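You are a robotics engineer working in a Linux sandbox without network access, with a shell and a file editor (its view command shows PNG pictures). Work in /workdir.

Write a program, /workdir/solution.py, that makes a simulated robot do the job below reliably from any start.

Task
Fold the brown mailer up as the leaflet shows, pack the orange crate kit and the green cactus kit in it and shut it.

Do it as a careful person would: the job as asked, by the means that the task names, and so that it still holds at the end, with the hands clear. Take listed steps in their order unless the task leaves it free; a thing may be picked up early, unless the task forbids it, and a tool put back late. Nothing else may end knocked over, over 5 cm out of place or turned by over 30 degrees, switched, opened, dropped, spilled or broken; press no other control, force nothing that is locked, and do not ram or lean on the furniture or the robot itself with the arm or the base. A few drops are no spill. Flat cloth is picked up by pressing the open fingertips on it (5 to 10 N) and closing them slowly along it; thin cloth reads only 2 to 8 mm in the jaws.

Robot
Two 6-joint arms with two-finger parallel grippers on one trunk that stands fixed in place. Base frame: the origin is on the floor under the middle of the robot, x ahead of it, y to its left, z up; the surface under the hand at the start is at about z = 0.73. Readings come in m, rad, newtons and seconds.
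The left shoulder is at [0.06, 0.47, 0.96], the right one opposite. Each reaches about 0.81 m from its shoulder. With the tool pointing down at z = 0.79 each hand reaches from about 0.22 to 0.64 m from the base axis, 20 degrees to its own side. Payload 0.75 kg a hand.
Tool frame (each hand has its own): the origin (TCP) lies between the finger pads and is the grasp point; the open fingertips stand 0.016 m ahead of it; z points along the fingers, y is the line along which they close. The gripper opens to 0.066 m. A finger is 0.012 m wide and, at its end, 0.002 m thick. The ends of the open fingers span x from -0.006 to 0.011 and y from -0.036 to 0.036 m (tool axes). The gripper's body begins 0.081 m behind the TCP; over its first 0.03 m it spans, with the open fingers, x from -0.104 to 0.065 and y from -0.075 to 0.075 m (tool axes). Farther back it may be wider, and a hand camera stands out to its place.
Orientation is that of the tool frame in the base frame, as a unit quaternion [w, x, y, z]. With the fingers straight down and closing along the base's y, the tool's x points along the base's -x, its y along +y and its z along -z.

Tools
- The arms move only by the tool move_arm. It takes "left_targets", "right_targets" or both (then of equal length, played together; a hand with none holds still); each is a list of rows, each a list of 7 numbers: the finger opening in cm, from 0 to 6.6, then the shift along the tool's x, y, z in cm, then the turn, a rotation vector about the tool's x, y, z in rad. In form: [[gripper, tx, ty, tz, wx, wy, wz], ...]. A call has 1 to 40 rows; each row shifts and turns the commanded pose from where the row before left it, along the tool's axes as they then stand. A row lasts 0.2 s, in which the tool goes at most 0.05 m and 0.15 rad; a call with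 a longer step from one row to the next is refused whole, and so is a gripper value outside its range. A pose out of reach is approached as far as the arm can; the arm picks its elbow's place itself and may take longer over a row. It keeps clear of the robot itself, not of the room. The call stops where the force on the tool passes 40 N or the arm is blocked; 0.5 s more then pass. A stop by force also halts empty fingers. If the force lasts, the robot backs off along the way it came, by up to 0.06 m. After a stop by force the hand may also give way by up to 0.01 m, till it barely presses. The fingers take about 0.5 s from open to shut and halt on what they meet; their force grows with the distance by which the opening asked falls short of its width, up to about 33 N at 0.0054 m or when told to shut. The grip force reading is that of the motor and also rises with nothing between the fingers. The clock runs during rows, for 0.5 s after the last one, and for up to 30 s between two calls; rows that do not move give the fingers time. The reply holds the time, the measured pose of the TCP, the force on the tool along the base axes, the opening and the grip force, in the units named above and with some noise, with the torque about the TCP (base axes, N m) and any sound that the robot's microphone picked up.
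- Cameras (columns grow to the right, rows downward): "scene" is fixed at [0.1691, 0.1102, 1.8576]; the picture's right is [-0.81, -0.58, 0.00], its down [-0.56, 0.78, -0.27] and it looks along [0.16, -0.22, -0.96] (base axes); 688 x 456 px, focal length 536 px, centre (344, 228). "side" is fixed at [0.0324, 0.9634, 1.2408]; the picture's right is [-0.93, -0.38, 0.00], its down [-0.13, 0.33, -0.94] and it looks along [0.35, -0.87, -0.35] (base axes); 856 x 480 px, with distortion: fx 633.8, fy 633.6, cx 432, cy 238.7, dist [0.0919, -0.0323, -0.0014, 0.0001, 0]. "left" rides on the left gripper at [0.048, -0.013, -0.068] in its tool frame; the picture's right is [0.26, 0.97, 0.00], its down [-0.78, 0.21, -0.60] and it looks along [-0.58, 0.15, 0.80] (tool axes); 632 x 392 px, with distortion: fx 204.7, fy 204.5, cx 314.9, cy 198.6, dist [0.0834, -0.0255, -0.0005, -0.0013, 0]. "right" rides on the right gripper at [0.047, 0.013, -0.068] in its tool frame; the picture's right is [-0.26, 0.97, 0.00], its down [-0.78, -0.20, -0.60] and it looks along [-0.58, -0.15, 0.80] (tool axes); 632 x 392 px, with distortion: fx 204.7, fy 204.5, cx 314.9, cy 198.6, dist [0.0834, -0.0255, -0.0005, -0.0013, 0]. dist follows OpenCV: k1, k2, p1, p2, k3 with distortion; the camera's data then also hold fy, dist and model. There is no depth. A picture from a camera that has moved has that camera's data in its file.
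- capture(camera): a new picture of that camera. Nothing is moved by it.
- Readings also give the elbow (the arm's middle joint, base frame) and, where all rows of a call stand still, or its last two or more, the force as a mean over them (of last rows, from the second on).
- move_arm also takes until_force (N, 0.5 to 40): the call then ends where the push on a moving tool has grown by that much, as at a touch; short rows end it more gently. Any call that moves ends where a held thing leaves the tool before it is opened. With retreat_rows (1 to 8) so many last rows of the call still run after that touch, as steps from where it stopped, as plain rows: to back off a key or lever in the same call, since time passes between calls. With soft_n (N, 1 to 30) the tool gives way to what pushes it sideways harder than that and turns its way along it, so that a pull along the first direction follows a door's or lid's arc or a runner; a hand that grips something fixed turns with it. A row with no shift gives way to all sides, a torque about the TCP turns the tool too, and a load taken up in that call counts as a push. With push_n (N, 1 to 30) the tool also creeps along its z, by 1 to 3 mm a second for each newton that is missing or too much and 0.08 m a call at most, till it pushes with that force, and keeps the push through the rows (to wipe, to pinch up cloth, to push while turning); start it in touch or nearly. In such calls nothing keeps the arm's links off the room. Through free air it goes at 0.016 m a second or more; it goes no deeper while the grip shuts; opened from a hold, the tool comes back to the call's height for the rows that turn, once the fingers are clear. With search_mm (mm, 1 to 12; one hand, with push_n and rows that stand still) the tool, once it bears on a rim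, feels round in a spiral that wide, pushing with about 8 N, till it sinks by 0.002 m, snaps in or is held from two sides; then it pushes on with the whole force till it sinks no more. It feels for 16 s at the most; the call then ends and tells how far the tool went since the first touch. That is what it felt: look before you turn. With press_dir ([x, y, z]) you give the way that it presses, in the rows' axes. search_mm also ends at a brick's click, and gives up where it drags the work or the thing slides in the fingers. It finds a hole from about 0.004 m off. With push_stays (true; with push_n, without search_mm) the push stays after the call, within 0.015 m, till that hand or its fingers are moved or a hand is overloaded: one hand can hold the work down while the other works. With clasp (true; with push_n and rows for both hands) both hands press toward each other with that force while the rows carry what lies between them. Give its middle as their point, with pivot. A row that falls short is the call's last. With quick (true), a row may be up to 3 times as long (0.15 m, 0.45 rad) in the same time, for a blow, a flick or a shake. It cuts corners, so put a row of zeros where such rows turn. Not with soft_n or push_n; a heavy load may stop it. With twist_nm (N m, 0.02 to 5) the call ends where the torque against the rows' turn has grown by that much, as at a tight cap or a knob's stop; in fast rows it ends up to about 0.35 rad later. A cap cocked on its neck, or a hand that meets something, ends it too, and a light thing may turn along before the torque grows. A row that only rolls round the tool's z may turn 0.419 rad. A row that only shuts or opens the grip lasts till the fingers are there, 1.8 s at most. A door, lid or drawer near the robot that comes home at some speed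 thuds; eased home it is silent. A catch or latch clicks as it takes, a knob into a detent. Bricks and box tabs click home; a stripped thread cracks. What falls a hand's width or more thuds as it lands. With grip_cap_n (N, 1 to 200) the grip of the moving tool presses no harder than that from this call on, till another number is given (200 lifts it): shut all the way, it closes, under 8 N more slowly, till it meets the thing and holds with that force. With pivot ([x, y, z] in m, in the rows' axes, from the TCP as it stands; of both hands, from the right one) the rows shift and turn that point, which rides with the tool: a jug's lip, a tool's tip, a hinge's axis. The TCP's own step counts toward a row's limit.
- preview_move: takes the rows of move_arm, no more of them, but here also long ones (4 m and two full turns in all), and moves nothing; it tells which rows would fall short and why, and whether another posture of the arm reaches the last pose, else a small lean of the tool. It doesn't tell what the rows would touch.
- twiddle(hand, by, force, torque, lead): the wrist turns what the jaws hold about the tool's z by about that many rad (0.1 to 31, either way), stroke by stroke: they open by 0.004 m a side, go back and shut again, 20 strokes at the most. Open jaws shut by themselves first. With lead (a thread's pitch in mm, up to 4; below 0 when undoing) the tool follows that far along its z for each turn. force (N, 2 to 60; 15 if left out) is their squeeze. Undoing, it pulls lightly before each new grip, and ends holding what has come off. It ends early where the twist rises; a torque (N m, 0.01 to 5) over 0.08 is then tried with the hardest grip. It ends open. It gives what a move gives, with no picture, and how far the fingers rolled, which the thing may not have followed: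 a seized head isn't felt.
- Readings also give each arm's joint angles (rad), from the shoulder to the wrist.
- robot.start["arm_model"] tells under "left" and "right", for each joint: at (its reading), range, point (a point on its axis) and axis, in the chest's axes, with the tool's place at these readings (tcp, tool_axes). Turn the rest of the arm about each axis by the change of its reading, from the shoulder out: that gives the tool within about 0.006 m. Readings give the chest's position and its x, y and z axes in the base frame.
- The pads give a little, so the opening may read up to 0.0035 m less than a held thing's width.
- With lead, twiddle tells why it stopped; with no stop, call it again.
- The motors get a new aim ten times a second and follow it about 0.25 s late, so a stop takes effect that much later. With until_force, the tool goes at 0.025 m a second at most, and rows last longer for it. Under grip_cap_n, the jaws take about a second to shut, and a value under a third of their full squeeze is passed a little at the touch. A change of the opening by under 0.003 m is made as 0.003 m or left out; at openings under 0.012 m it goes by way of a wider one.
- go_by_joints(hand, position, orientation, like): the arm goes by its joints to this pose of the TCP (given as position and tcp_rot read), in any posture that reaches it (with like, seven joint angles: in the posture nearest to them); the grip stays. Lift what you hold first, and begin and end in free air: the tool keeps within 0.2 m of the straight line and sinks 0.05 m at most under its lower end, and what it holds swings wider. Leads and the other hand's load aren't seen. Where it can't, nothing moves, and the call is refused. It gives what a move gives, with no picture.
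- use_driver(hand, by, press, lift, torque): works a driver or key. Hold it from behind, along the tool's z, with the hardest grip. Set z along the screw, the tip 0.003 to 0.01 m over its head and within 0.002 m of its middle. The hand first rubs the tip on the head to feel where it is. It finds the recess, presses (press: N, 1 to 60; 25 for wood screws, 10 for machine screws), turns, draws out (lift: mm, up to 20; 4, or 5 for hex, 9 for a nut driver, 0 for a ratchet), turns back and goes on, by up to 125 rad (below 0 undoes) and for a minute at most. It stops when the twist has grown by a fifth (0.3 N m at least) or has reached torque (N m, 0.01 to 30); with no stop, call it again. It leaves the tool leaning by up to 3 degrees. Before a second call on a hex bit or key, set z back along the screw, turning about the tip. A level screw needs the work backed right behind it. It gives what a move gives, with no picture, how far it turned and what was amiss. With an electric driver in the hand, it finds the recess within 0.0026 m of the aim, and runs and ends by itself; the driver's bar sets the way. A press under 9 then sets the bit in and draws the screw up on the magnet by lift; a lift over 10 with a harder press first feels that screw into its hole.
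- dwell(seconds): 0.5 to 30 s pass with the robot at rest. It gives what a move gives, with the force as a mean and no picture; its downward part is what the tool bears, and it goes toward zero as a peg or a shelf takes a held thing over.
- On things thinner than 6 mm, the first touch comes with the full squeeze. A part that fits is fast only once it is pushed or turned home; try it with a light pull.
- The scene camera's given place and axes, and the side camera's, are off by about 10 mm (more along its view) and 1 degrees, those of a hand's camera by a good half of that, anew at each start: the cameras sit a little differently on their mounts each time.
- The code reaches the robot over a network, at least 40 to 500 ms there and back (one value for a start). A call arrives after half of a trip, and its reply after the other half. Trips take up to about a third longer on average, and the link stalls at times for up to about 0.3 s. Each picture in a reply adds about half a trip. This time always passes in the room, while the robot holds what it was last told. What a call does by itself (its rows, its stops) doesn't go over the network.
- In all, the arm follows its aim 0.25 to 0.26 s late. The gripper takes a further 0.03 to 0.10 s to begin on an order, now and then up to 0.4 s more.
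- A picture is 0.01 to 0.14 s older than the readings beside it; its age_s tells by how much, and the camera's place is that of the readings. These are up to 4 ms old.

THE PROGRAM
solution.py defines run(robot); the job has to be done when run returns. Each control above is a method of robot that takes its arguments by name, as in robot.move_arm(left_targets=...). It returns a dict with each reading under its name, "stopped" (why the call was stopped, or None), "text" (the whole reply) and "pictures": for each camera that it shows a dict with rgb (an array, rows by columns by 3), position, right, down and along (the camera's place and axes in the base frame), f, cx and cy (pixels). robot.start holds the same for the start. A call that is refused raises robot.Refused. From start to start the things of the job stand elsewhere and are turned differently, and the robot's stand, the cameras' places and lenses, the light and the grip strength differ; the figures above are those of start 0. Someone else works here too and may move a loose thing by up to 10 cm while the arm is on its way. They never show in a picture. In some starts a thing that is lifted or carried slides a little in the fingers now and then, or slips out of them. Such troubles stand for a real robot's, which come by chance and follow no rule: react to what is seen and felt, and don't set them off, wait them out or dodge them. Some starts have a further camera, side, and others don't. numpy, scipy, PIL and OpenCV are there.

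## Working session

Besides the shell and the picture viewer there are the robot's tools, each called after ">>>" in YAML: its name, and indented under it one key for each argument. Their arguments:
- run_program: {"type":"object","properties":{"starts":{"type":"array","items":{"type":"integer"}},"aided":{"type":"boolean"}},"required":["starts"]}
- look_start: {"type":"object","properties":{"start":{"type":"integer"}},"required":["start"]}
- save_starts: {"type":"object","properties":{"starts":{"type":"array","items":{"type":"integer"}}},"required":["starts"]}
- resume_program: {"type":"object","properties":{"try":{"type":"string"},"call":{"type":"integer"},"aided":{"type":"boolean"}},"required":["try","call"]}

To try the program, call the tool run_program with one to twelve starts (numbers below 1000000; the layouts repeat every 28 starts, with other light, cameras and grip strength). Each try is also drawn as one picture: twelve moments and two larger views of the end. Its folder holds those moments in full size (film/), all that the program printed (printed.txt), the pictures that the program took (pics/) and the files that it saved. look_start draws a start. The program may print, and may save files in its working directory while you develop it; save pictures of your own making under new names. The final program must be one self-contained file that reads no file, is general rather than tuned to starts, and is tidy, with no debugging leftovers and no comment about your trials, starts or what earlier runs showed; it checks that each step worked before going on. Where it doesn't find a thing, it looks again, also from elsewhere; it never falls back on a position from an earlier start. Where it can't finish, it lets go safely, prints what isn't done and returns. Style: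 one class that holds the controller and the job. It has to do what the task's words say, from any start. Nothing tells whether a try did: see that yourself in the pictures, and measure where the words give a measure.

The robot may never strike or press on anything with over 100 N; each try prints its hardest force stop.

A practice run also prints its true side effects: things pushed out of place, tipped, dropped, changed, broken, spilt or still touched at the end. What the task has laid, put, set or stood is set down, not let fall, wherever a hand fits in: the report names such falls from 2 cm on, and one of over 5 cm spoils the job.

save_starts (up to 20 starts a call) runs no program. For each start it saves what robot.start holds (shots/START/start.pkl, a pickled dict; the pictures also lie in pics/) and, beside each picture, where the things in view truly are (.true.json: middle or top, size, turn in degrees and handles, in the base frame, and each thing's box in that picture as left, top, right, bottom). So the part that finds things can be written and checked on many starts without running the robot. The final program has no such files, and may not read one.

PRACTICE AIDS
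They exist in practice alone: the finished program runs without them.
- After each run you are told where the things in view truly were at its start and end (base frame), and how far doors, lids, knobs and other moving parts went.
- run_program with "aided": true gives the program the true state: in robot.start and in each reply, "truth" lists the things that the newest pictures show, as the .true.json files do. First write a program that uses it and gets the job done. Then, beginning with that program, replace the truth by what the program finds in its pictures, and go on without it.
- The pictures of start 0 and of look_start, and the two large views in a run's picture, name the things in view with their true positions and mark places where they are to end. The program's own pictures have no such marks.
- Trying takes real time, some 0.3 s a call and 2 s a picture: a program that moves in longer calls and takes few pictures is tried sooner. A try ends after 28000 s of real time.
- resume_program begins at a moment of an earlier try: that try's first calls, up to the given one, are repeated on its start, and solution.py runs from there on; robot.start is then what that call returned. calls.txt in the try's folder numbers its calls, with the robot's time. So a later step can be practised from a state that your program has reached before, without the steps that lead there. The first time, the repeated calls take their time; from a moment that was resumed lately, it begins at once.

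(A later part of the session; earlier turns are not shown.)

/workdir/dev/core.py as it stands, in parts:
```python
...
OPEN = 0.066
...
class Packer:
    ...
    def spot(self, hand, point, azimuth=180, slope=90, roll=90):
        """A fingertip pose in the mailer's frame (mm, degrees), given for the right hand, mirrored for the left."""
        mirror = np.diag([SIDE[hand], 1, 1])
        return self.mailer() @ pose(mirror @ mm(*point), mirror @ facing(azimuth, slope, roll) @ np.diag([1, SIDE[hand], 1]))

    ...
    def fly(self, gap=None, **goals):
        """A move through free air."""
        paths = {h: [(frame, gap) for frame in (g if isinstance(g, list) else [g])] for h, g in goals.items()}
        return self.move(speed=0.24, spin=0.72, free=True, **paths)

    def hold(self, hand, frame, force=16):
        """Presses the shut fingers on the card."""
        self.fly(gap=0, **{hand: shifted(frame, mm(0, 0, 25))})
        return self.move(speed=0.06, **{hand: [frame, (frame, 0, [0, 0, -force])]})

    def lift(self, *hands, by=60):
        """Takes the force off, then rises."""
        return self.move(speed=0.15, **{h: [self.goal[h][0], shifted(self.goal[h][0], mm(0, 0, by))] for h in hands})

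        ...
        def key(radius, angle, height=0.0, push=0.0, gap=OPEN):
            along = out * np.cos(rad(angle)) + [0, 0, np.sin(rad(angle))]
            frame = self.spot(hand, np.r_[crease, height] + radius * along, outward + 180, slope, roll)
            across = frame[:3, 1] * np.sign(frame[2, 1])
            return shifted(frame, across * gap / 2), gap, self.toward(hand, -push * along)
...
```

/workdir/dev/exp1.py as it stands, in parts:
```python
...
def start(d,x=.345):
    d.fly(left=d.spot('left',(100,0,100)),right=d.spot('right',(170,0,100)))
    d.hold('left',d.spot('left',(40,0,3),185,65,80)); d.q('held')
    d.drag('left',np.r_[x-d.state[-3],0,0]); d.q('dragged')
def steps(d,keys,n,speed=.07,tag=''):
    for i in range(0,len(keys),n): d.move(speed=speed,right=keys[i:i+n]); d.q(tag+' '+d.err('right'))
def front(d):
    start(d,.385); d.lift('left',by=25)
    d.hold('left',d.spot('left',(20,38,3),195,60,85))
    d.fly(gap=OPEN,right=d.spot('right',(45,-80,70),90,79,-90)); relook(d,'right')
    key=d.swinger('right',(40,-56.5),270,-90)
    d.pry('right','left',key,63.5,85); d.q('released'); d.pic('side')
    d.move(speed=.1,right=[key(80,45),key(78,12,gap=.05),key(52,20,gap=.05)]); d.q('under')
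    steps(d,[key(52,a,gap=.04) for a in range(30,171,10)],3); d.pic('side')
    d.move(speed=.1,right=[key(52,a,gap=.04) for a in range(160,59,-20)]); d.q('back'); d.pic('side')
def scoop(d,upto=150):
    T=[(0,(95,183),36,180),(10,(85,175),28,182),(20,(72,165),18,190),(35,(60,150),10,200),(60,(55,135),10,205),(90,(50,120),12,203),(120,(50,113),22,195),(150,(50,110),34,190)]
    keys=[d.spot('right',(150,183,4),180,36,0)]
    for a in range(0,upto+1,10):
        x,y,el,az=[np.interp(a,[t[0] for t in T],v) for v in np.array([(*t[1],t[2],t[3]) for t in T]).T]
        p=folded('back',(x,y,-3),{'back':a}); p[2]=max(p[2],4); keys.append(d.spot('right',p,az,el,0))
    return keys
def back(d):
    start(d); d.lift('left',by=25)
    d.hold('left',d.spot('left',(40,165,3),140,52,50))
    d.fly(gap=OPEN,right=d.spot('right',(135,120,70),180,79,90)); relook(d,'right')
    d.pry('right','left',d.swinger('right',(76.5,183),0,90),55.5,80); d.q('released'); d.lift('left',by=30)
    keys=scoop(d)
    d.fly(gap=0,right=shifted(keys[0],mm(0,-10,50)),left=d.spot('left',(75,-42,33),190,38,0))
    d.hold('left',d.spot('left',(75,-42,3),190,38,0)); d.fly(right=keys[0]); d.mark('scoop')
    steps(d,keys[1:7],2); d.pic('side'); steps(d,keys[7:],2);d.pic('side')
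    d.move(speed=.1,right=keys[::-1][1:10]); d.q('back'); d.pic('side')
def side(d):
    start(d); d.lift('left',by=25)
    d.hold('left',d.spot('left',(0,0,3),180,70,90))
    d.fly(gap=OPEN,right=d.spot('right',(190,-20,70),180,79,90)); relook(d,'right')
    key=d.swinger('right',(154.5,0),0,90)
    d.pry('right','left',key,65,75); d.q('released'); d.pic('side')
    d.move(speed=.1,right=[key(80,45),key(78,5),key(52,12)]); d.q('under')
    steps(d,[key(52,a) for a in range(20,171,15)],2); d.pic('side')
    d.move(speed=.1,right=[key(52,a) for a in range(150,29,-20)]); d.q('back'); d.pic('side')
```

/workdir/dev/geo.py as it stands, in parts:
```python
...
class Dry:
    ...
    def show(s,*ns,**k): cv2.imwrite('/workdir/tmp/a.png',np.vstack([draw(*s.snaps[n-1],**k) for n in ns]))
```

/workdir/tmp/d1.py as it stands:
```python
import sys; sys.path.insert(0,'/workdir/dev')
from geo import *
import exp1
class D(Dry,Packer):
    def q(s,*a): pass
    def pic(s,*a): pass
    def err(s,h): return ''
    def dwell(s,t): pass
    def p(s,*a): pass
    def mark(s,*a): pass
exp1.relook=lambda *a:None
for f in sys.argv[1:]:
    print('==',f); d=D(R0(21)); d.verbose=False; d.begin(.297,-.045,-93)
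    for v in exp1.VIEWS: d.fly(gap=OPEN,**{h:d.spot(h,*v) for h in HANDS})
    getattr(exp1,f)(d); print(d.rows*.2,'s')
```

```bash
cd /workdir && cat src/c_vision.py src/l_init.py src/n_seeing.py dev/geo.py dev/mock.py dev/tile.py dev/build.py
```

```text
# What the pictures have to tell: each arm's joint offsets, stand and camera mount,
# the fixed cameras' mounts, and the mailer's x, y and yaw. With their spread at the start.
PART = {"left": slice(0, 18), "right": slice(18, 36), "scene": slice(36, 42), "side": slice(42, 48),
        "mailer": slice(48, 51)}
ARM_SPREAD = [12, 6, 6, 40, 35, 40, 5, 5, 3, 4, 4, 1, 3.5, 3.5, 6, 7, 8, 5]
SPREAD = np.array(2 * ARM_SPREAD + 2 * [10, 10, 20, 15, 15, 15] + [1, 1, 1]) / 1000


def given_pose(picture):
    u, _, v = np.linalg.svd(np.array([picture["right"], picture["down"], picture["along"]]).T)
    return pose(picture["position"], u @ v)


def pixels(picture, points):
    """Where points, given in the camera's frame, show in its picture."""
    depth = np.maximum(points[..., 2], 1e-4)
    x, y = points[..., 0] / depth, points[..., 1] / depth
    if "dist" in picture:
        k1, k2, p1, p2, k3 = picture["dist"]
        r = np.minimum(x * x + y * y, 3.6)
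        scale = 1 + r * (k1 + r * (k2 + r * k3))
        x, y = x * scale + 2 * p1 * x * y + p2 * (r + 2 * x * x), y * scale + p1 * (r + 2 * y * y) + 2 * p2 * x * y
    return np.stack([picture["cx"] - 0.5 + picture["f"] * x,
                     picture["cy"] - 0.5 + picture.get("fy", picture["f"]) * y], -1)


def sample(image, at):
    return cv2.remap(image, at.astype(np.float32), None, cv2.INTER_LINEAR, borderValue=0)


def features(rgb):
    """Pinkness, log brightness, and whether a pixel has the colour of card or wood."""
    red, green, blue = cv2.split(np.log(blur(rgb.astype(np.float32), 0.7) + 4))
    pink = red - green - 0.42 * (green - blue)
    warm = blur(red - blue, 1.5)
    brown = ((warm > 0.13) & (warm < 0.8) & (np.abs(blur(pink, 1.5)) < 0.12)).astype(np.uint8)
    square = np.ones((5, 5), np.uint8)
    brown = cv2.erode(cv2.morphologyEx(brown, cv2.MORPH_CLOSE, square), square)
    return np.dstack([pink, green, brown.astype(np.float32)])


def band(image, valid, sigma):
    """Detail of about this size, from the valid cells only."""
    fine, coarse = (blur(image * valid, s) / (blur(valid, s) + 1e-3) for s in (sigma, 3.5 * sigma))
    return fine - coarse


def search_blank(picture, seen, camera, yaws, centre, reach):
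    """Best match of the flat blank on the table within reach of a place: its score, x, y and yaw."""
    step, half = 2 * CELL, 100
    span = np.arange(-half - int(reach / step), half + int(reach / step) + 1) * step
    table = np.dstack(np.meshgrid(centre[0] + span, centre[1] + span, TABLE + CARD))
    points = apply(inv(camera), table)
    top = sample(seen, pixels(picture, points))
    valid = ((top[..., 2] > 0.99) & (points[..., 2] > 0.02)).astype(np.float32)
    layers = []
    for channel, sigma, floor in ((0, 1.5, 0.003), (1, 1.0, 0.01)):
        detail = band(top[..., channel], valid, sigma) * valid
        layers.append(detail / np.sqrt(blur(detail ** 2, 8) / (blur(valid, 8) + 1e-3) + floor ** 2))
    models = [band(t, np.ones_like(t), s) for t, s in zip(TEMPLATE, (3, 2))]
    models[1] = np.clip(models[1], -0.04, 0.04)
    local = np.dstack(np.meshgrid(*2 * [np.arange(-half, half + 1) * step]))
    best = (-np.inf,)
    for yaw in yaws:
        cells = ((local @ rot([0, 0, yaw])[:2, :2] - GRID[0, 0, :2]) / CELL).astype(np.float32)
        score = 0
        for layer, model in zip(layers, models):
            turned = sample(model, cells)
            score = score + cv2.matchTemplate(layer, turned / norm(turned), cv2.TM_CCORR)
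        _, peak, _, (column, row) = cv2.minMaxLoc(score)
        best = max(best, (peak, centre[0] + span[column + half], centre[1] + span[row + half], yaw))
    return best


def fit_blank(picture, seen, start, spread, usable, scales):
    """Aligns the template with a picture, from the blank's pose `start` in the camera's frame.

    Returns the small move (in the blank's frame) that fits best, how well the picture tells it,
    and how alike the two then are.
    """
    prior, move = inv(spread), np.zeros(6)
    for sigma in scales:
        blank = start @ nudge(move)
        points = apply(blank, GRID)
        top = sample(seen, pixels(picture, points))
        valid = ((top[..., 2] > 0.99) & (points[..., 2] > 0.02) & usable).astype(np.float32)
        eye = inv(blank)[:3, 3]
        rays = GRID - eye
        distance = norm(rays, axis=-1)
        coarseness = distance / picture["f"] * np.sqrt(distance / max(eye[2], 0.01)) / CELL
        weight = valid * blur(valid, sigma) ** 2 / (1 + (coarseness / sigma) ** 2)
        information, pull, likeness = np.zeros((6, 6)), np.zeros(6), 0
        for channel, least_gain, least_slope in ((0, 0.012, 0.016), (1, 0.5, 0.0016)):
            found, model = band(top[..., channel], valid, sigma), band(TEMPLATE[channel], valid, sigma)
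            dy, dx = np.gradient(model, CELL)
            edge = (weight > 0.02) & (np.hypot(dx, dy) > least_slope / sigma / CELL)
            if edge.sum() < 50:
                continue
            w, found, model, ray = weight[edge], found[edge], model[edge], rays[edge]
            gain = max(w @ (found * model) / (w @ model ** 2), least_gain)
            likeness += w @ (found * model) / np.sqrt((w @ model ** 2) * (w @ found ** 2)) / 2
            slope = gain * np.c_[dx[edge], dy[edge], -(dx[edge] * ray[:, 0] + dy[edge] * ray[:, 1]) / ray[:, 2]]
            jacobian = np.c_[slope, np.cross(GRID[edge], slope)]
            miss = found - gain * model
            noise = 2.25 * (w @ miss ** 2) / w.sum()
            w = w / (noise + miss ** 2) / (8 * sigma ** 2)
            information += jacobian.T @ (jacobian * w[:, None])
            pull -= jacobian.T @ (w * miss)
        move += np.linalg.solve(information + prior, pull - prior @ move)
    return move, information, likeness


TIP_CORNERS = np.array([[x, y * OPEN / 2, 0] for y in (-1, 1) for x in (-0.0048, 0.0048)])


def find_tip_corners(picture, bright, tips):
    """Pixels of the open fingertips' corners; `tips` is their expected pose in the camera's frame."""
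    found, zoom, half = [], 4, 45
    for corner in TIP_CORNERS:
        at = pixels(picture, apply(tips, corner * [0, 1, 1] + mm((0, 0, 0), (1, 0, 0), (0, 0, 1))))
        span = np.arange(-half * zoom, half * zoom) / zoom
        window = np.dstack(np.meshgrid(at[0, 0] + span, at[0, 1] + span)).astype(np.float32)
        patch = sample(bright, window)
        dark = (patch < np.mean(np.percentile(patch, [8, 75]))).astype(np.uint8)
        _, labels, sizes, _ = cv2.connectedComponentsWithStats(dark)
        finger = window[labels == 1 + np.argmax(sizes[1:, cv2.CC_STAT_AREA])]
        across, along = ((finger - at[0]) @ inv(at[1:] - at[0])).T
        found.append(finger[np.argmax(along + 0.6 * np.sign(corner[0]) * across)])
    return np.array(found)
class Init:
    def __init__(self, robot):
        self.robot = robot
        self.heard = ""
        self.state = np.zeros(len(SPREAD))
        self.spread = np.diag(SPREAD ** 2)
        self.fold = {}
        self.setup_arms()
class Seeing:
    def capture(self, camera):
        """A picture, with what is needed to place its camera."""
        picture = dict(self.robot.capture(camera=camera)["pictures"][camera], camera=camera)
        picture["given"] = given_pose(picture)
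        if camera in HANDS:
            picture["joints"] = self.joints[camera]
            picture["given"] = inv(self.read_tcp(camera) @ pose(FINGERTIP)) @ picture["given"]
        picture["seen"] = features(picture["rgb"])
        return picture

    def camera_pose(self, picture, state=None):
        state = self.state if state is None else state
        camera = picture["camera"]
        if camera in HANDS:
            return self.tip(camera, picture["joints"], state) @ nudge(state[PART[camera]][12:]) @ picture["given"]
        return picture["given"] @ nudge(state[PART[camera]])

    def mailer(self, state=None):
        x, y, yaw = (self.state if state is None else state)[PART["mailer"]]
        return pose([x, y, TABLE], rot([0, 0, yaw]))

    def derivative(self, function, *parts):
        base = function(self.state)
        jacobian = np.zeros((len(base), len(self.state)))
        for part in parts:
            for i in range(PART[part].start, PART[part].stop):
                jacobian[:, i] = (function(self.state + 1e-5 * np.eye(len(self.state))[i]) - base) / 1e-5
        return jacobian

    def correct(self, jacobian, miss, noise):
        """A Kalman step."""
        gain = self.spread @ jacobian.T @ inv(jacobian @ self.spread @ jacobian.T + noise)
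        self.state = self.state + gain @ miss
        self.spread = self.spread - gain @ jacobian @ self.spread
        self.spread = (self.spread + self.spread.T) / 2

    def doubt(self, shift, degrees):
        """The mailer may have moved by about so much."""
        part = PART["mailer"]
        self.spread[part, part] += np.diag([shift, shift, rad(degrees)]) ** 2

    def find_blank(self, picture, anywhere):
        """Searches a picture for the flat blank and, if it shows, takes it to be there."""
        x, y, yaw = self.state[PART["mailer"]]
        if anywhere:
            yaws, centre, reach = rad(np.arange(-180, 180, 3)), (0.4, -0.05), 0.4
        else:
            yaws, centre, reach = yaw + rad(np.arange(-9, 10, 1.5)), (x, y), 0.07
        return search_blank(picture, picture["seen"], self.camera_pose(picture), yaws, centre, reach)

    def measure_flat(self, picture, guess=None):
        """Learns from the panels that lie flat in a picture. Returns how well they matched."""
        def blank(state):
            return inv(self.camera_pose(picture, state)) @ self.mailer(state)

        def deviation(state):
            change = inv(expected) @ blank(state)
            return np.r_[change[:3, 3], rotvec(change[:3, :3])]

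        expected = blank(self.state)
        jacobian = self.derivative(deviation, picture["camera"], "mailer")
        floor = np.diag(mm(0.4, 0.4, 0.4, 1.5, 1.5, 1.5) ** 2)
        spread = jacobian @ self.spread @ jacobian.T + floor
        start = np.zeros(6)
        if guess is not None:
            start = deviation(np.r_[self.state[:-3], guess])
        seen, usable = self.flat_only(picture, expected)
        rough = np.sqrt(spread[0, 0] + spread[1, 1]) > 0.003
        scales = (6, 6, 4, 4, 3, 3, 2, 2, 1.4, 1, 1) if rough else (3, 2, 2, 1.4, 1, 1)
        move, information, likeness = fit_blank(picture, seen, expected @ nudge(start), spread, usable, scales)
        if likeness > 0.3:
            noise = inv(information + 1e-3 * inv(spread))
            change = nudge(start) @ nudge(move)
            miss = np.r_[change[:3, 3], rotvec(change[:3, :3])] + noise @ inv(spread) @ move
            self.correct(jacobian, miss, noise + floor)
        return likeness

    def flat_only(self, picture, blank):
        """The picture without the raised panels, and the part of the template that still holds."""
        frames = panel_frames(self.fold)
        raised = [name for name, frame in frames.items() if not np.allclose(frame, np.eye(4))]
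        seen = picture["seen"].copy()
        hidden = np.zeros(seen.shape[:2], np.uint8)
        for name in raised:
            outline = corners(name)
            outline = np.vstack([np.linspace(a, b, 6) for a, b in zip(outline, np.roll(outline, -1, 0))])
            at = pixels(picture, apply(blank @ frames[name], outline))
            cv2.fillPoly(hidden, [np.clip(at, -3000, 3000).astype(np.int32)], 1)
        margin = 15 if picture["camera"] in HANDS else 7
        seen[..., 2] *= 1 - cv2.dilate(hidden, np.ones((margin, margin), np.uint8))
        return seen, cv2.dilate(painted([PANELS[name][3] for name in raised]), np.ones((7, 7))) == 0

    def measure_fingers(self, pictures):
        """Learns the camera's mount from where the open fingertips show in its pictures."""
        picture, hand = pictures[0], pictures[0]["camera"]

        def tips(state):
            return inv(nudge(state[PART[hand]][12:]) @ picture["given"])

        def expected(state):
            return pixels(picture, apply(tips(state), TIP_CORNERS)).ravel()

        bright = np.max([p["rgb"][..., 0] for p in pictures], 0).astype(np.float32)
        miss = find_tip_corners(picture, bright, tips(self.state)).ravel() - expected(self.state)
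        jacobian, noise = self.derivative(expected, hand), 0.8 ** 2 * np.eye(8)
        if miss @ inv(jacobian @ self.spread @ jacobian.T + noise) @ miss < 60:
            self.correct(jacobian, miss, noise)
        return miss
"""dry run: kinematics and clearances of the job's paths, no simulator"""
import pickle,os
from core import *
import core
from scipy.spatial import cKDTree
np.set_printoptions(precision=1,suppress=True,linewidth=190)
def boxpts(x,y,z,step=8):
    g=[np.linspace(a,b,max(2,int((b-a)/step)+1)) for a,b in(x,y,z)]
    P=np.stack(np.meshgrid(*g),-1).reshape(-1,3)
    return P[np.any([np.isin(P[:,i],(g[i][0],g[i][-1])) for i in range(3)],0)]
def parts(hand,gap):
    out={}
    for s,n in((1,'f+'),(-1,'f-')):
        P=[]
        for d in np.r_[0:30:2,30:98:5]:
            w=4.8+min(d,75)*.31; t=2+min(d,75)*.39
            for u in np.linspace(-1,1,5):
                P+= [(u*w,s*gap*500,-d),(u*max(4.8,w*.45),s*(gap*500+t),-d)]
        out[n]=np.array(P)
    out['rail']=boxpts((-23,17),(-75,75),(-131,-97))
    out['d405']=np.vstack([boxpts((-110,-62),(-22,22),(-166,-100)),boxpts((-62,-20),(-15,15),(-150,-125))])
    out['cam']=boxpts((34,60),np.array((-12,12))+13*SIDE[hand],(-104,-80))
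    out['body']=boxpts((-25,25),(-30,30),(-230,-131),12)
    return {k:v/1000 for k,v in out.items()}
def panel_pts(name,step=.003):
    o=np.array(PANELS[name][3],np.float32)/1000; lo,hi=o.min(0),o.max(0)
    G=np.stack(np.meshgrid(*[np.linspace(a,b,int((b-a)/step)+2) for a,b in zip(lo,hi)]),-1).reshape(-1,2)
    G=G[[cv2.pointPolygonTest(o*1000,tuple(map(float,g*1000)),True)>-.1 for g in G]]
    return np.c_[G,np.full(len(G),.0015)]
PP={n:panel_pts(n) for n in PANELS}; TREES={n:cKDTree(p) for n,p in PP.items()}
def clear(hand,T,gap,M,fold,lim=8,skip=()):
    res={}; F=panel_frames(fold)
    for k,P in parts(hand,gap).items():
        W=apply(T,P)
        if k[0]!='f':
            z=(W[:,2].min()-TABLE)*1000
            if z<lim: res[k,'table']=z
        d=np.hypot(np.maximum(W[:,0]-.18,0),np.maximum(W[:,2]-.835,0)).min()*1000
        if d<lim+5: res[k,'plate']=d
        for n in PANELS:
            if n in skip or (k[0]=='f' and np.allclose(F[n],np.eye(4))): continue
            d=TREES[n].query(apply(inv(M@F[n]),W),distance_upper_bound=.03)[0].min()*1000-1.5
            if d<(lim if k[0]!='f' else lim/2): res[k,n]=d
    return res
def hands_apart(A,B):
    a,b=[np.vstack([apply(T,p) for p in parts(h,g).values()]) for h,(T,g) in zip(HANDS,(A,B))]
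    return cKDTree(a).query(b)[0].min()*1000
def draw(items,M,fold,views=((-90,35),(0,10),(-90,90)),size=520,scale=1000,centre=(0,.02,.08)):
    ims=[]; F=panel_frames(fold)
    for az,el in views:
        e=np.array([np.cos(rad(az))*np.cos(rad(el)),np.sin(rad(az))*np.cos(rad(el)),np.sin(rad(el))]); r=np.array([-np.sin(rad(az)),np.cos(rad(az)),0]); u=np.cross(e,r)
        px=lambda P:np.round(np.c_[(P-centre)@r,-(P-centre)@u]*scale+size/2).astype(np.int32)
        im=np.full((size,size,3),255,np.uint8)
        for n in PANELS: cv2.polylines(im,[px(apply(F[n],corners(n,.0015)))],True,(30,90,160),1,cv2.LINE_AA)
        for h,T,g in items:
            for k,P in parts(h,g).items(): cv2.polylines(im,[cv2.convexHull(px(apply(inv(M)@T,P)))],True,(200,0,0) if h=='left' else (0,130,0),1,cv2.LINE_AA)
        ims.append(im)
    return np.hstack(ims)
class R0:
    class Refused(Exception): pass
    def __init__(s,n): s.start=pickle.load(open(f'/workdir/shots/{n%28}/start.pkl','rb'))
class Dry:
    """mixin: replaces motion and sight"""
    verbose=True
    def begin(s,x,y,yaw): s.state[-3:]=x,y,rad(yaw); s.rows=0; s.n=0; s.snaps=[]
    def p(s,*a): print(*a)
    def move(s,speed=.2,spin=.65,rest=0,free=False,**paths):
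        import traceback
        extra={k:paths.pop(k) for k in list(paths) if k not in HANDS}
        rows={h:s.sampled(h,p if isinstance(p,list) else [p],speed,spin) for h,p in paths.items()}
        N=max(map(len,rows.values())); s.rows+=N+rest+3; s.n+=1; worst={}; msg=[]; hh=1e3; lo={h:np.full(6,9.) for h in rows}; hi={h:-lo[h] for h in rows}; jump=0
        for i in range(N):
            for h,r in rows.items():
                s.goal[h]=T,g,f=r[min(i,len(r)-1)]; q=inverse(inv(s.shoulder[h])@T,s.joints[h]); jump=max(jump,np.abs(q-s.joints[h]).max()); s.joints[h]=q
                lo[h]=np.minimum(lo[h],q); hi[h]=np.maximum(hi[h],q)
                for k,d in clear(h,T,g,s.mailer(),s.fold).items(): worst[(h[0],)+k]=min(d,worst.get((h[0],)+k,99))
            hh=min(hh,hands_apart(*[s.goal[h][:2] for h in HANDS]))
        for h in rows:
            if lo[h][2]<.55: msg.append(f'{h} REACH q3={lo[h][2]:.2f}')
            if lo[h][4]<.26 and hi[h][4]>-.26: msg.append(f'{h} SING q5={lo[h][4]:.2f}..{hi[h][4]:.2f}')
            if hi[h][4]>2.1 or lo[h][4]<-1.75: msg.append(f'{h} Q5LIM')
            for j in(3,5):
                if max(hi[h][j],-lo[h][j])>2.9: msg.append(f'{h} Q{j+1}LIM {lo[h][j]:.2f}..{hi[h][j]:.2f}')
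        if jump>.45: msg.append(f'JUMP {jump:.2f}')
        if hh<20: msg.append(f'HANDS {hh:.0f}')
        st=[f'{f.name}:{f.lineno}' for f in traceback.extract_stack()[:-1] if f.name not in('<module>','run')][-2:]
        c=' '.join(f"{a}.{b}/{''.join(w[0] for w in n.split()) if ' ' in n else n}={d:.0f}" for (a,b,n),d in worst.items())
        if s.verbose or msg or c: print(s.n,'>'.join(st),''.join(h[0] for h in rows),N,*msg,c)
        s.snaps.append(([(h,*s.goal[h][:2]) for h in HANDS],s.mailer(),dict(s.fold)))
        return True
    def tip(s,hand,joints=None,state=None): return s.shoulder[hand]@forward(s.joints[hand] if joints is None else joints)[0]
    def show(s,*ns,**k): cv2.imwrite('/workdir/tmp/a.png',np.vstack([draw(*s.snaps[n-1],**k) for n in ns]))
import pickle,glob,json,time
from core import *
np.set_printoptions(precision=1,suppress=True,linewidth=190)
class R:
    def __init__(s,n): s.start=pickle.load(open(f'/workdir/shots/{n%28}/start.pkl','rb'))
def packer(n): return Packer(R(n))
def asp(p,cam):
    p=dict(p,camera=cam); p['given']=given_pose(p)
    if cam in HANDS: p['given']=inv(p['tcp'][cam]@pose(FINGERTIP))@p['given']; p['alljoints']=p['joints']; p['joints']=p['joints'][cam]
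    p['seen']=features(p['rgb']); return p
import cv2,numpy as np,sys,glob,os
def tile(files,cols,out='/workdir/tmp/a.png',w=632,crop=None):
    ims=[]
    for f in files:
        im=cv2.imread(f) if isinstance(f,str) else f
        if crop is not None: im=im[crop[1]:crop[3],crop[0]:crop[2]]
        im=cv2.resize(im,(w,int(im.shape[0]*w/im.shape[1])),interpolation=cv2.INTER_AREA if w<im.shape[1] else cv2.INTER_CUBIC)
        if isinstance(f,str): cv2.putText(im,os.path.basename(f)[2:-4],(4,14),0,.5,(0,255,255),1)
        ims.append(im)
    H=max(i.shape[0] for i in ims); ims=[np.pad(i,((0,H-i.shape[0]),(0,0),(0,0))) for i in ims]
    while len(ims)%cols: ims.append(ims[0]*0)
    cv2.imwrite(out,np.vstack([np.hstack(ims[i:i+cols]) for i in range(0,len(ims),cols)]))
def lastrun(): return sorted(glob.glob('/workdir/runs/*'),key=lambda s:int(os.path.basename(s).split('_')[0]))[-1]
if __name__=='__main__':
    # tile.py run pattern[,pattern] cols width [crop]
    r=lastrun() if sys.argv[1]=='-' else glob.glob(f'/workdir/runs/{int(sys.argv[1]):03d}_*')[0]
    fs=[f for p in sys.argv[2].split(',') for f in sorted(glob.glob(f'{r}/p_{p}.png'),key=os.path.getmtime)]
    tile(fs,int(sys.argv[3]),w=int(sys.argv[4]),crop=list(map(int,sys.argv[5].split(','))) if len(sys.argv)>5 else None)
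"""joins src/*.py: module parts a_*, b_*..; class parts m_*, n_*.. become one class"""
import glob,re,sys
def text():
    fs=sorted(glob.glob('/workdir/src/*.py')); out=[]; first=True
    for f in fs:
        s=open(f).read()
        if s.startswith('class '):
            head,s=s.split('\n',1)
            if first: s='\nclass Packer:\n    """The controller of the two arms, and the job."""\n\n'+s; first=False
        elif out: s='\n'+s
        out.append(s)
    return '\n'.join(out)
if __name__=='__main__': open('/workdir/dev/core.py','w').write(text())
```

View /workdir/start0/pics/000_scene.png

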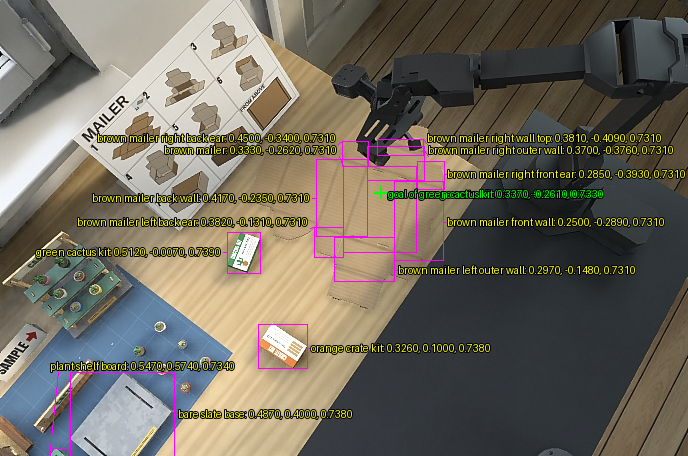

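View /workdir/start0/pics/000_side.png

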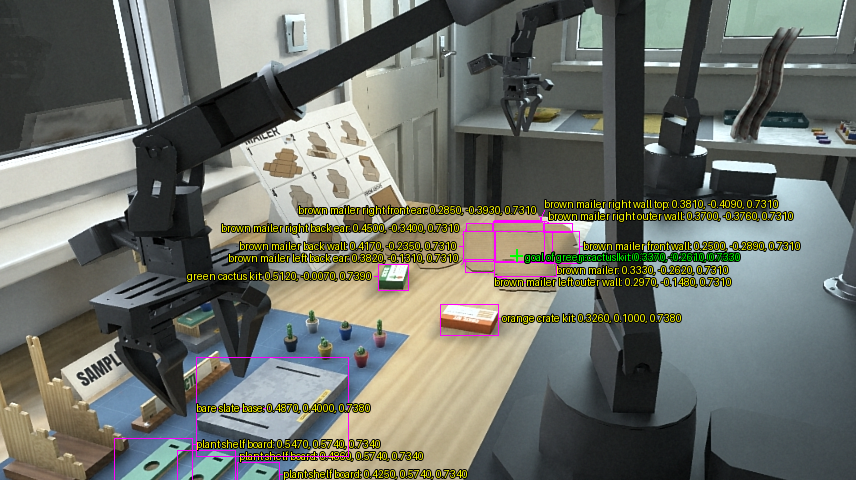

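```bash
cd /workdir && python3 - <<'E'
import re
s=open('dev/exp1.py').read()
s=s.replace("start(d,.385); d.lift('left',by=25)\n    d.hold('left',d.spot('left',(20,38,3),195,60,85))","start(d,.395); d.lift('left',by=25)\n    d.hold('left',d.spot('left',(35,30,3),190,55,85))")
s=s.replace("T=[(0,(95,183),36,180),(10,(85,175),28,182),(20,(72,165),18,190),(35,(60,150),10,200)","T=[(0,(95,183),42,180),(10,(85,175),36,182),(20,(72,165),26,190),(35,(60,150),16,200)")
s=s.replace("(150,183,4),180,36,0)","(150,183,4),180,42,0)")
s=s.replace("(75,-42,33),190,38,0","(75,-42,33),190,43,0").replace("(75,-42,3),190,38,0","(75,-42,3),190,43,0")
s=s.replace("d.hold('left',d.spot('left',(0,0,3),180,70,90))\n    d.fly(gap=OPEN,right=d.spot('right',(190,-20,70)","d.hold('left',d.spot('left',(40,0,3),185,55,85))\n    d.fly(gap=OPEN,right=d.spot('right',(190,-20,70)")
s=s.replace("steps(d,[key(52,a) for a in range(20,171,15)],2)","steps(d,[key(52,a,gap=.045) for a in range(20,171,15)],2)").replace("right=[key(52,a) for a in range(150,29,-20)]","right=[key(52,a,gap=.045) for a in range(150,29,-20)]")
open('dev/exp1.py','w').write(s)
E
python3 dev/build.py; python3 tmp/d1.py back side front
```

```text
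== back
21 back:47>fly:560 rl 12 left SING q5=0.26..0.67 JUMP 0.46 
53.400000000000006 s
== side
42.2 s
== front
20 front:31 r 9 r.rail/plate=12
24 front:32>steps:24 r 3 HANDS 3 
25 front:32>steps:24 r 3 HANDS 1 
26 front:33 r 6 HANDS 2 
45.0 s
```

```bash
cd /workdir && sed -i "s/d.hold('left',d.spot('left',(35,30,3),190,55,85))/d.hold('left',d.spot('left',(40,25,3),185,45,85))/; s/key=d.swinger('right',(40,-56.5),270,-90)/key=d.swinger('right',(45,-56.5),270,-90)/" dev/exp1.py && python3 tmp/d1.py front
```

```text
== front
20 front:31 r 9 r.rail/plate=11
24 front:32>steps:24 r 3 HANDS 7 
25 front:32>steps:24 r 3 HANDS 1 
26 front:33 r 6 HANDS 1 
45.2 s
```

```bash
cd /workdir && cat >> tmp/d1.py <<'E'
import os
if os.environ.get('SHOW'): d.show(*map(int,os.environ['SHOW'].split(',')))
E
SHOW=25 python3 tmp/d1.py front
```

```text
== front
20 front:31 r 9 r.rail/plate=11
24 front:32>steps:24 r 3 HANDS 7 
25 front:32>steps:24 r 3 HANDS 1 
26 front:33 r 6 HANDS 1 
45.2 s
```

View /workdir/tmp/a.png

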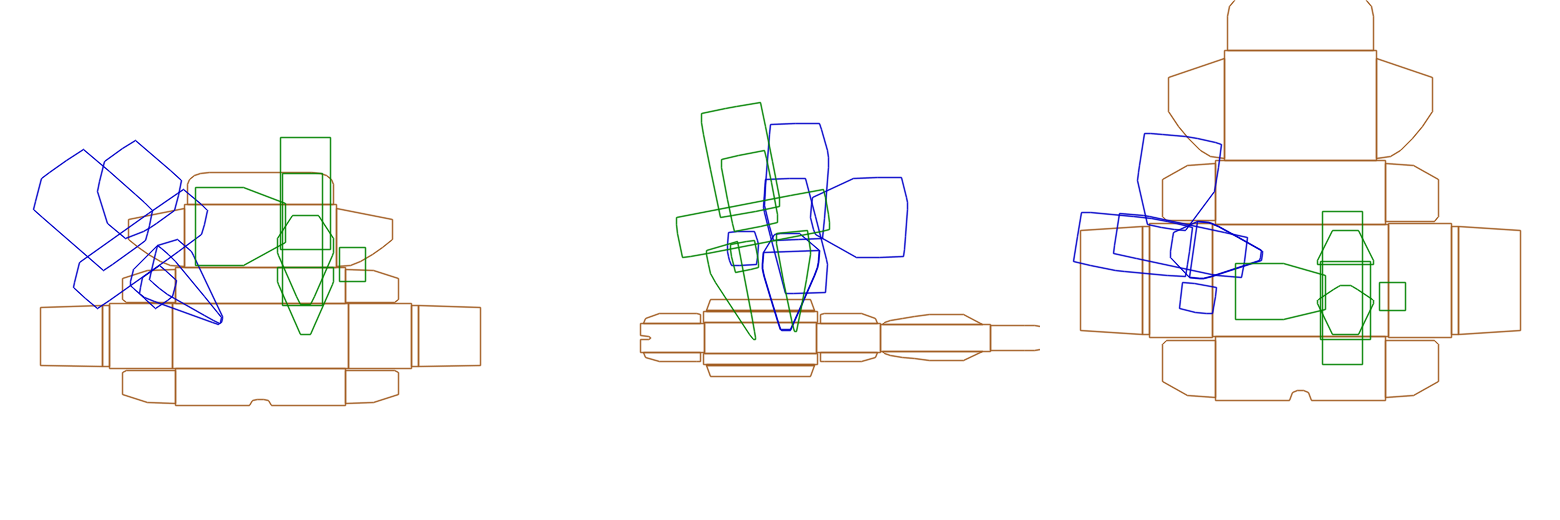

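```bash
cd /workdir && sed -i "s/d.hold('left',d.spot('left',(40,25,3),185,45,85))/d.hold('left',d.spot('left',(45,45,3),150,68,90))/" dev/exp1.py && python3 tmp/d1.py front; sed -i "s/d.hold('left',d.spot('left',(45,45,3),150,68,90))/d.hold('left',d.spot('left',(55,45,3),195,50,10))/" dev/exp1.py && python3 tmp/d1.py front
```

```text
== front
20 front:31 r 9 r.rail/plate=11
23 front:32>steps:24 r 3 HANDS 19 
24 front:32>steps:24 r 3 HANDS 3 
25 front:32>steps:24 r 3 HANDS 1 
26 front:33 r 6 HANDS 2 
45.800000000000004 s
== front
20 front:31 r 9 r.rail/plate=11
46.6 s
```

>>> run_program:
  starts: [49,77,105]
  aided: true

```text
start 49: the program ran to its end; ended at 76 s after 56 calls; force stops 0; side effects: mailer is still touched; picture: runs/016_start49/film.png
truly, at the start (base frame, m): brown mailer middle [0.297, -0.045, 0.731], turned -93.0 degrees; orange crate kit middle [0.491, 0.193, 0.738], turned -96.0 degrees; brown mailer inside top [0.301, -0.046, 0.733], turned -93.0 degrees; green cactus kit middle [0.346, 0.296, 0.739], turned -103.0 degrees; pink-potted cactus middle [0.43, 0.365, 0.753], turned -81.0 degrees; blue-potted cactus middle [0.49, 0.365, 0.745], turned -63.0 degrees; yellow-potted cactus middle [0.49, 0.425, 0.747], turned -72.0 degrees; red-potted cactus middle [0.43, 0.425, 0.745], turned -90.0 degrees; white-potted cactus middle [0.55, 0.365, 0.749], turned -45.0 degrees; black-potted cactus middle [0.55, 0.425, 0.753], turned -54.0 degrees; bare slate base middle [0.487, 0.55, 0.738], turned -90.0 degrees; brown mailer front wall middle [0.209, -0.04, 0.731], turned to 0.0 degrees (shut 90.0, open 0.0); brown mailer right outer wall middle [0.29, -0.165, 0.731], turned to -0.0 degrees (shut 90.0, open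 0.0); brown mailer back wall middle [0.385, -0.051, 0.731], turned to -0.0 degrees (shut 90.0, open 0.0); brown mailer right front ear middle [0.204, -0.15, 0.731], turned to -0.0 degrees (shut 90.0, open 0.0); brown mailer right wall top middle [0.288, -0.2, 0.731], turned to 0.0 degrees (shut 90.0, open 0.0)
truly, at the end (base frame, m): brown mailer middle [0.345, -0.045, 0.731], turned -92.0 degrees; orange crate kit middle [0.491, 0.193, 0.738], turned -96.0 degrees; brown mailer inside top [0.349, -0.045, 0.733], turned -92.0 degrees; green cactus kit middle [0.346, 0.296, 0.739], turned -103.0 degrees; brown mailer left outer wall middle [0.349, 0.075, 0.732], turned to 0.5 degrees (shut 90.0, open 0.0); brown mailer left front ear middle [0.262, 0.069, 0.732], turned to 0.3 degrees (shut 90.0, open 0.0); brown mailer left wall top middle [0.351, 0.11, 0.732], turned to 0.1 degrees (shut 90.0, open 0.0); brown mailer right back ear middle [0.427, -0.158, 0.732], turned to 0.1 degrees (shut 90.0, open 0.0); brown mailer right lid wing middle [0.516, -0.145, 0.748], turned to 44.4 degrees (shut 90.0, open 0.0); brown mailer front wall middle [0.257, -0.041, 0.732], turned to 0.3 degrees (shut 90.0, open 0.0); brown mailer back wall middle [0.433, -0.048, 0.732], turned to 0.2 degrees (shut 90.0, open 0.0); brown mailer left inner wall middle [0.352, 0.144, 0.732], turned to 0.0 degrees (shut 90.0, open 0.0); brown mailer left back ear middle [0.436, 0.062, 0.732], turned to 0.2 degrees (shut 90.0, open 0.0); brown mailer lid middle [0.519, -0.051, 0.732], turned to -0.3 degrees (shut 90.0, open 0.0); brown mailer right outer wall middle [0.34, -0.164, 0.732], turned to 0.1 degrees (shut 90.0, open 0.0); brown mailer right wall top middle [0.338, -0.199, 0.732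], turned to -0.1 degrees (shut 90.0, open 0.0)
truly, parts that move: brown mailer front wall turns from 90 (shut) to 0 (open) degrees: 0 at the start, 0 to 0.3 on the way, 0.3 at the end; brown mailer right outer wall turns from 90 (shut) to 0 (open) degrees: -0 at the start, -0 to 0.3 on the way, 0.1 at the end; brown mailer back wall turns from 90 (shut) to 0 (open) degrees: -0 at the start, -0.1 to 0.5 on the way, 0.2 at the end; brown mailer right front ear turns from 90 (shut) to 0 (open) degrees: -0 at the start, -0 to 0.4 on the way, 0.4 at the end; brown mailer right wall top turns from 90 (shut) to 0 (open) degrees: 0 at the start, -0.1 to 0 on the way, -0.1 at the end; brown mailer left outer wall turns from 90 (shut) to 0 (open) degrees: -0 at the start, -0 to 0.5 on the way, 0.5 at the end; brown mailer left wall top turns from 90 (shut) to 0 (open) degrees: 0 at the start, 0 to 0.1 on the way, 0.1 at the end; brown mailer right inner wall turns from 90 (shut) to 0 (open) degrees: 0 at the start, -0.2 to 0 on the way, -0.2 at the end

start 77: the program ran to its end; ended at 62 s after 50 calls; force stops 0; side effects: mailer is still touched; picture: runs/016_start77/film.png
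truly, at the start (base frame, m): brown mailer middle [0.297, -0.045, 0.731], turned -93.0 degrees; orange crate kit middle [0.491, 0.193, 0.738], turned -96.0 degrees; brown mailer inside top [0.301, -0.046, 0.733], turned -93.0 degrees; green cactus kit middle [0.346, 0.296, 0.739], turned -103.0 degrees; brown mailer front wall middle [0.209, -0.04, 0.731], turned to 0.0 degrees (shut 90.0, open 0.0); brown mailer back wall middle [0.385, -0.051, 0.731], turned to -0.0 degrees (shut 90.0, open 0.0); brown mailer left outer wall middle [0.304, 0.074, 0.731], turned to -0.0 degrees (shut 90.0, open 0.0); brown mailer right outer wall middle [0.29, -0.165, 0.731], turned to -0.0 degrees (shut 90.0, open 0.0); brown mailer left front ear middle [0.217, 0.07, 0.731], turned to -0.0 degrees (shut 90.0, open 0.0); brown mailer right front ear middle [0.204, -0.15, 0.731], turned to -0.0 degrees (shut 90.0, open 0.0); brown mailer left inner wall middle [0.308, 0.143, 0.731], turned to 0.0 degrees (shut 90.0, open 0.0); brown mailer left back ear middle [0.39, 0.059, 0.731], turned to 0.0 degrees (shut 90.0, open 0.0); brown mailer right back ear middle [0.377, -0.16, 0.731], turned to 0.0 degrees (shut 90.0, open 0.0); brown mailer left wall top middle [0.306, 0.109, 0.731], turned to 0.0 degrees (shut 90.0, open 0.0); brown mailer right wall top middle [0.288, -0.2, 0.731], turned to 0.0 degrees (shut 90.0, open 0.0); brown mailer lid middle [0.471, -0.056, 0.731], turned to -0.0 degrees (shut 90.0, open 0.0)
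truly, at the end (base frame, m): brown mailer middle [0.343, -0.048, 0.731], turned -94.0 degrees; orange crate kit middle [0.491, 0.193, 0.738], turned -96.0 degrees; brown mailer inside top [0.347, -0.048, 0.733], turned -94.0 degrees; green cactus kit middle [0.346, 0.296, 0.739], turned -103.0 degrees; brown mailer right inner wall middle [0.33, -0.207, 0.763], turned to 80.9 degrees (shut 90.0, open 0.0); brown mailer right wall top middle [0.331, -0.202, 0.732], turned to 6.6 degrees (shut 90.0, open 0.0); brown mailer left outer wall middle [0.352, 0.072, 0.732], turned to 0.1 degrees (shut 90.0, open 0.0); brown mailer right outer wall middle [0.333, -0.168, 0.731], turned to -0.0 degrees (shut 90.0, open 0.0); brown mailer back wall middle [0.431, -0.055, 0.732], turned to 0.1 degrees (shut 90.0, open 0.0); brown mailer left back ear middle [0.438, 0.055, 0.732], turned to 0.3 degrees (shut 90.0, open 0.0); brown mailer left wall top middle [0.355, 0.106, 0.732], turned to 0.0 degrees (shut 90.0, open 0.0); brown mailer front wall middle [0.255, -0.041, 0.732], turned to 0.3 degrees (shut 90.0, open 0.0); brown mailer left front ear middle [0.265, 0.068, 0.732], turned to 0.0 degrees (shut 90.0, open 0.0); brown mailer right back ear middle [0.421, -0.164, 0.732], turned to 0.2 degrees (shut 90.0, open 0.0); brown mailer right front ear middle [0.248, -0.151, 0.732], turned to 0.4 degrees (shut 90.0, open 0.0); brown mailer left inner wall middle [0.357, 0.141, 0.732], turned to 0.0 degrees (shut 90.0, open 0.0)
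truly, parts that move: brown mailer front wall turns from 90 (shut) to 0 (open) degrees: 0 at the start, 0 to 0.3 on the way, 0.3 at the end; brown mailer back wall turns from 90 (shut) to 0 (open) degrees: -0 at the start, -0 to 0.1 on the way, 0.1 at the end; brown mailer left outer wall turns from 90 (shut) to 0 (open) degrees: -0 at the start, -0 to 0.1 on the way, 0.1 at the end; brown mailer right outer wall turns from 90 (shut) to 0 (open) degrees: -0 at the start, -0.1 to 8.5 on the way, -0 at the end; brown mailer left front ear turns from 90 (shut) to 0 (open) degrees: -0 at the start, -0 to -0 on the way, 0 at the end; brown mailer right front ear turns from 90 (shut) to 0 (open) degrees: -0 at the start, -0 to 0.4 on the way, 0.4 at the end; brown mailer left inner wall turns from 90 (shut) to 0 (open) degrees: 0 at the start, 0 to 0 on the way, 0 at the end; brown mailer left back ear turns from 90 (shut) to 0 (open) degrees: 0 at the start, 0 to 0.3 on the way, 0.3 at the end

start 105: the program ran to its end; ended at 73 s after 49 calls; force stops 0; side effects: mailer is still touched; picture: runs/016_start105/film.png
truly, at the start (base frame, m): brown mailer middle [0.297, -0.045, 0.731], turned -93.0 degrees; orange crate kit middle [0.491, 0.193, 0.738], turned -96.0 degrees; brown mailer inside top [0.301, -0.046, 0.733], turned -93.0 degrees; green cactus kit middle [0.346, 0.296, 0.739], turned -103.0 degrees; brown mailer back wall middle [0.385, -0.051, 0.731], turned to -0.0 degrees (shut 90.0, open 0.0); brown mailer right back ear middle [0.377, -0.16, 0.731], turned to 0.0 degrees (shut 90.0, open 0.0); brown mailer right outer wall middle [0.29, -0.165, 0.731], turned to -0.0 degrees (shut 90.0, open 0.0); brown mailer left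 inner wall middle [0.308, 0.143, 0.731], turned to 0.0 degrees (shut 90.0, open 0.0); brown mailer lid middle [0.471, -0.056, 0.731], turned to -0.0 degrees (shut 90.0, open 0.0); brown mailer left back ear middle [0.39, 0.059, 0.731], turned to 0.0 degrees (shut 90.0, open 0.0); pink-potted cactus middle [0.43, 0.365, 0.753], turned -81.0 degrees; brown mailer front wall middle [0.209, -0.04, 0.731], turned to 0.0 degrees (shut 90.0, open 0.0); brown mailer left outer wall middle [0.304, 0.074, 0.731], turned to -0.0 degrees (shut 90.0, open 0.0); brown mailer right wall top middle [0.288, -0.2, 0.731], turned to 0.0 degrees (shut 90.0, open 0.0); brown mailer right lid wing middle [0.465, -0.156, 0.731], turned to 0.0 degrees (shut 90.0, open 0.0); brown mailer left wall top middle [0.306, 0.109, 0.731], turned to 0.0 degrees (shut 90.0, open 0.0)
truly, at the end (base frame, m): brown mailer middle [0.405, -0.047, 0.732], turned -91.0 degrees; orange crate kit middle [0.491, 0.193, 0.738], turned -96.0 degrees; brown mailer inside top [0.409, -0.047, 0.733], turned -91.0 degrees; green cactus kit middle [0.346, 0.296, 0.739], turned -103.0 degrees; brown mailer left back ear middle [0.493, 0.062, 0.732], turned to 0.2 degrees (shut 90.0, open 0.0); brown mailer front wall middle [0.318, -0.046, 0.732], turned to 0.1 degrees (shut 90.0, open 0.0); brown mailer left outer wall middle [0.407, 0.073, 0.732], turned to 0.1 degrees (shut 90.0, open 0.0); brown mailer back wall middle [0.494, -0.048, 0.732], turned to 0.2 degrees (shut 90.0, open 0.0); brown mailer right front ear middle [0.317, -0.156, 0.732], turned to 0.3 degrees (shut 90.0, open 0.0); brown mailer left wall top middle [0.407, 0.108, 0.732], turned to 0.0 degrees (shut 90.0, open 0.0); brown mailer left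 lid wing middle [0.581, 0.051, 0.732], turned to 0.1 degrees (shut 90.0, open 0.0); brown mailer left inner wall middle [0.408, 0.142, 0.732], turned to 0.0 degrees (shut 90.0, open 0.0); brown mailer lid middle [0.58, -0.049, 0.732], turned to 0.2 degrees (shut 90.0, open 0.0); brown mailer right outer wall middle [0.404, -0.167, 0.732], turned to 0.3 degrees (shut 90.0, open 0.0); brown mailer left front ear middle [0.32, 0.064, 0.732], turned to 0.2 degrees (shut 90.0, open 0.0); brown mailer right wall top middle [0.404, -0.202, 0.732], turned to -0.3 degrees (shut 90.0, open 0.0)
truly, parts that move: brown mailer back wall turns from 90 (shut) to 0 (open) degrees: -0 at the start, -0 to 12 on the way, 0.2 at the end; brown mailer right back ear turns from 90 (shut) to 0 (open) degrees: 0 at the start, 0 to 0 on the way, 0 at the end; brown mailer right outer wall turns from 90 (shut) to 0 (open) degrees: -0 at the start, -0 to 0.3 on the way, 0.3 at the end; brown mailer left inner wall turns from 90 (shut) to 0 (open) degrees: 0 at the start, 0 to 0 on the way, 0 at the end; brown mailer lid turns from 90 (shut) to 0 (open) degrees: -0 at the start, -0 to 0.2 on the way, 0.2 at the end; brown mailer left back ear turns from 90 (shut) to 0 (open) degrees: 0 at the start, 0 to 0.2 on the way, 0.2 at the end; brown mailer front wall turns from 90 (shut) to 0 (open) degrees: 0 at the start, -0.1 to 10.3 on the way, 0.1 at the end; brown mailer left outer wall turns from 90 (shut) to 0 (open) degrees: -0 at the start, -0 to 2.2 on the way, 0.1 at the end
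```

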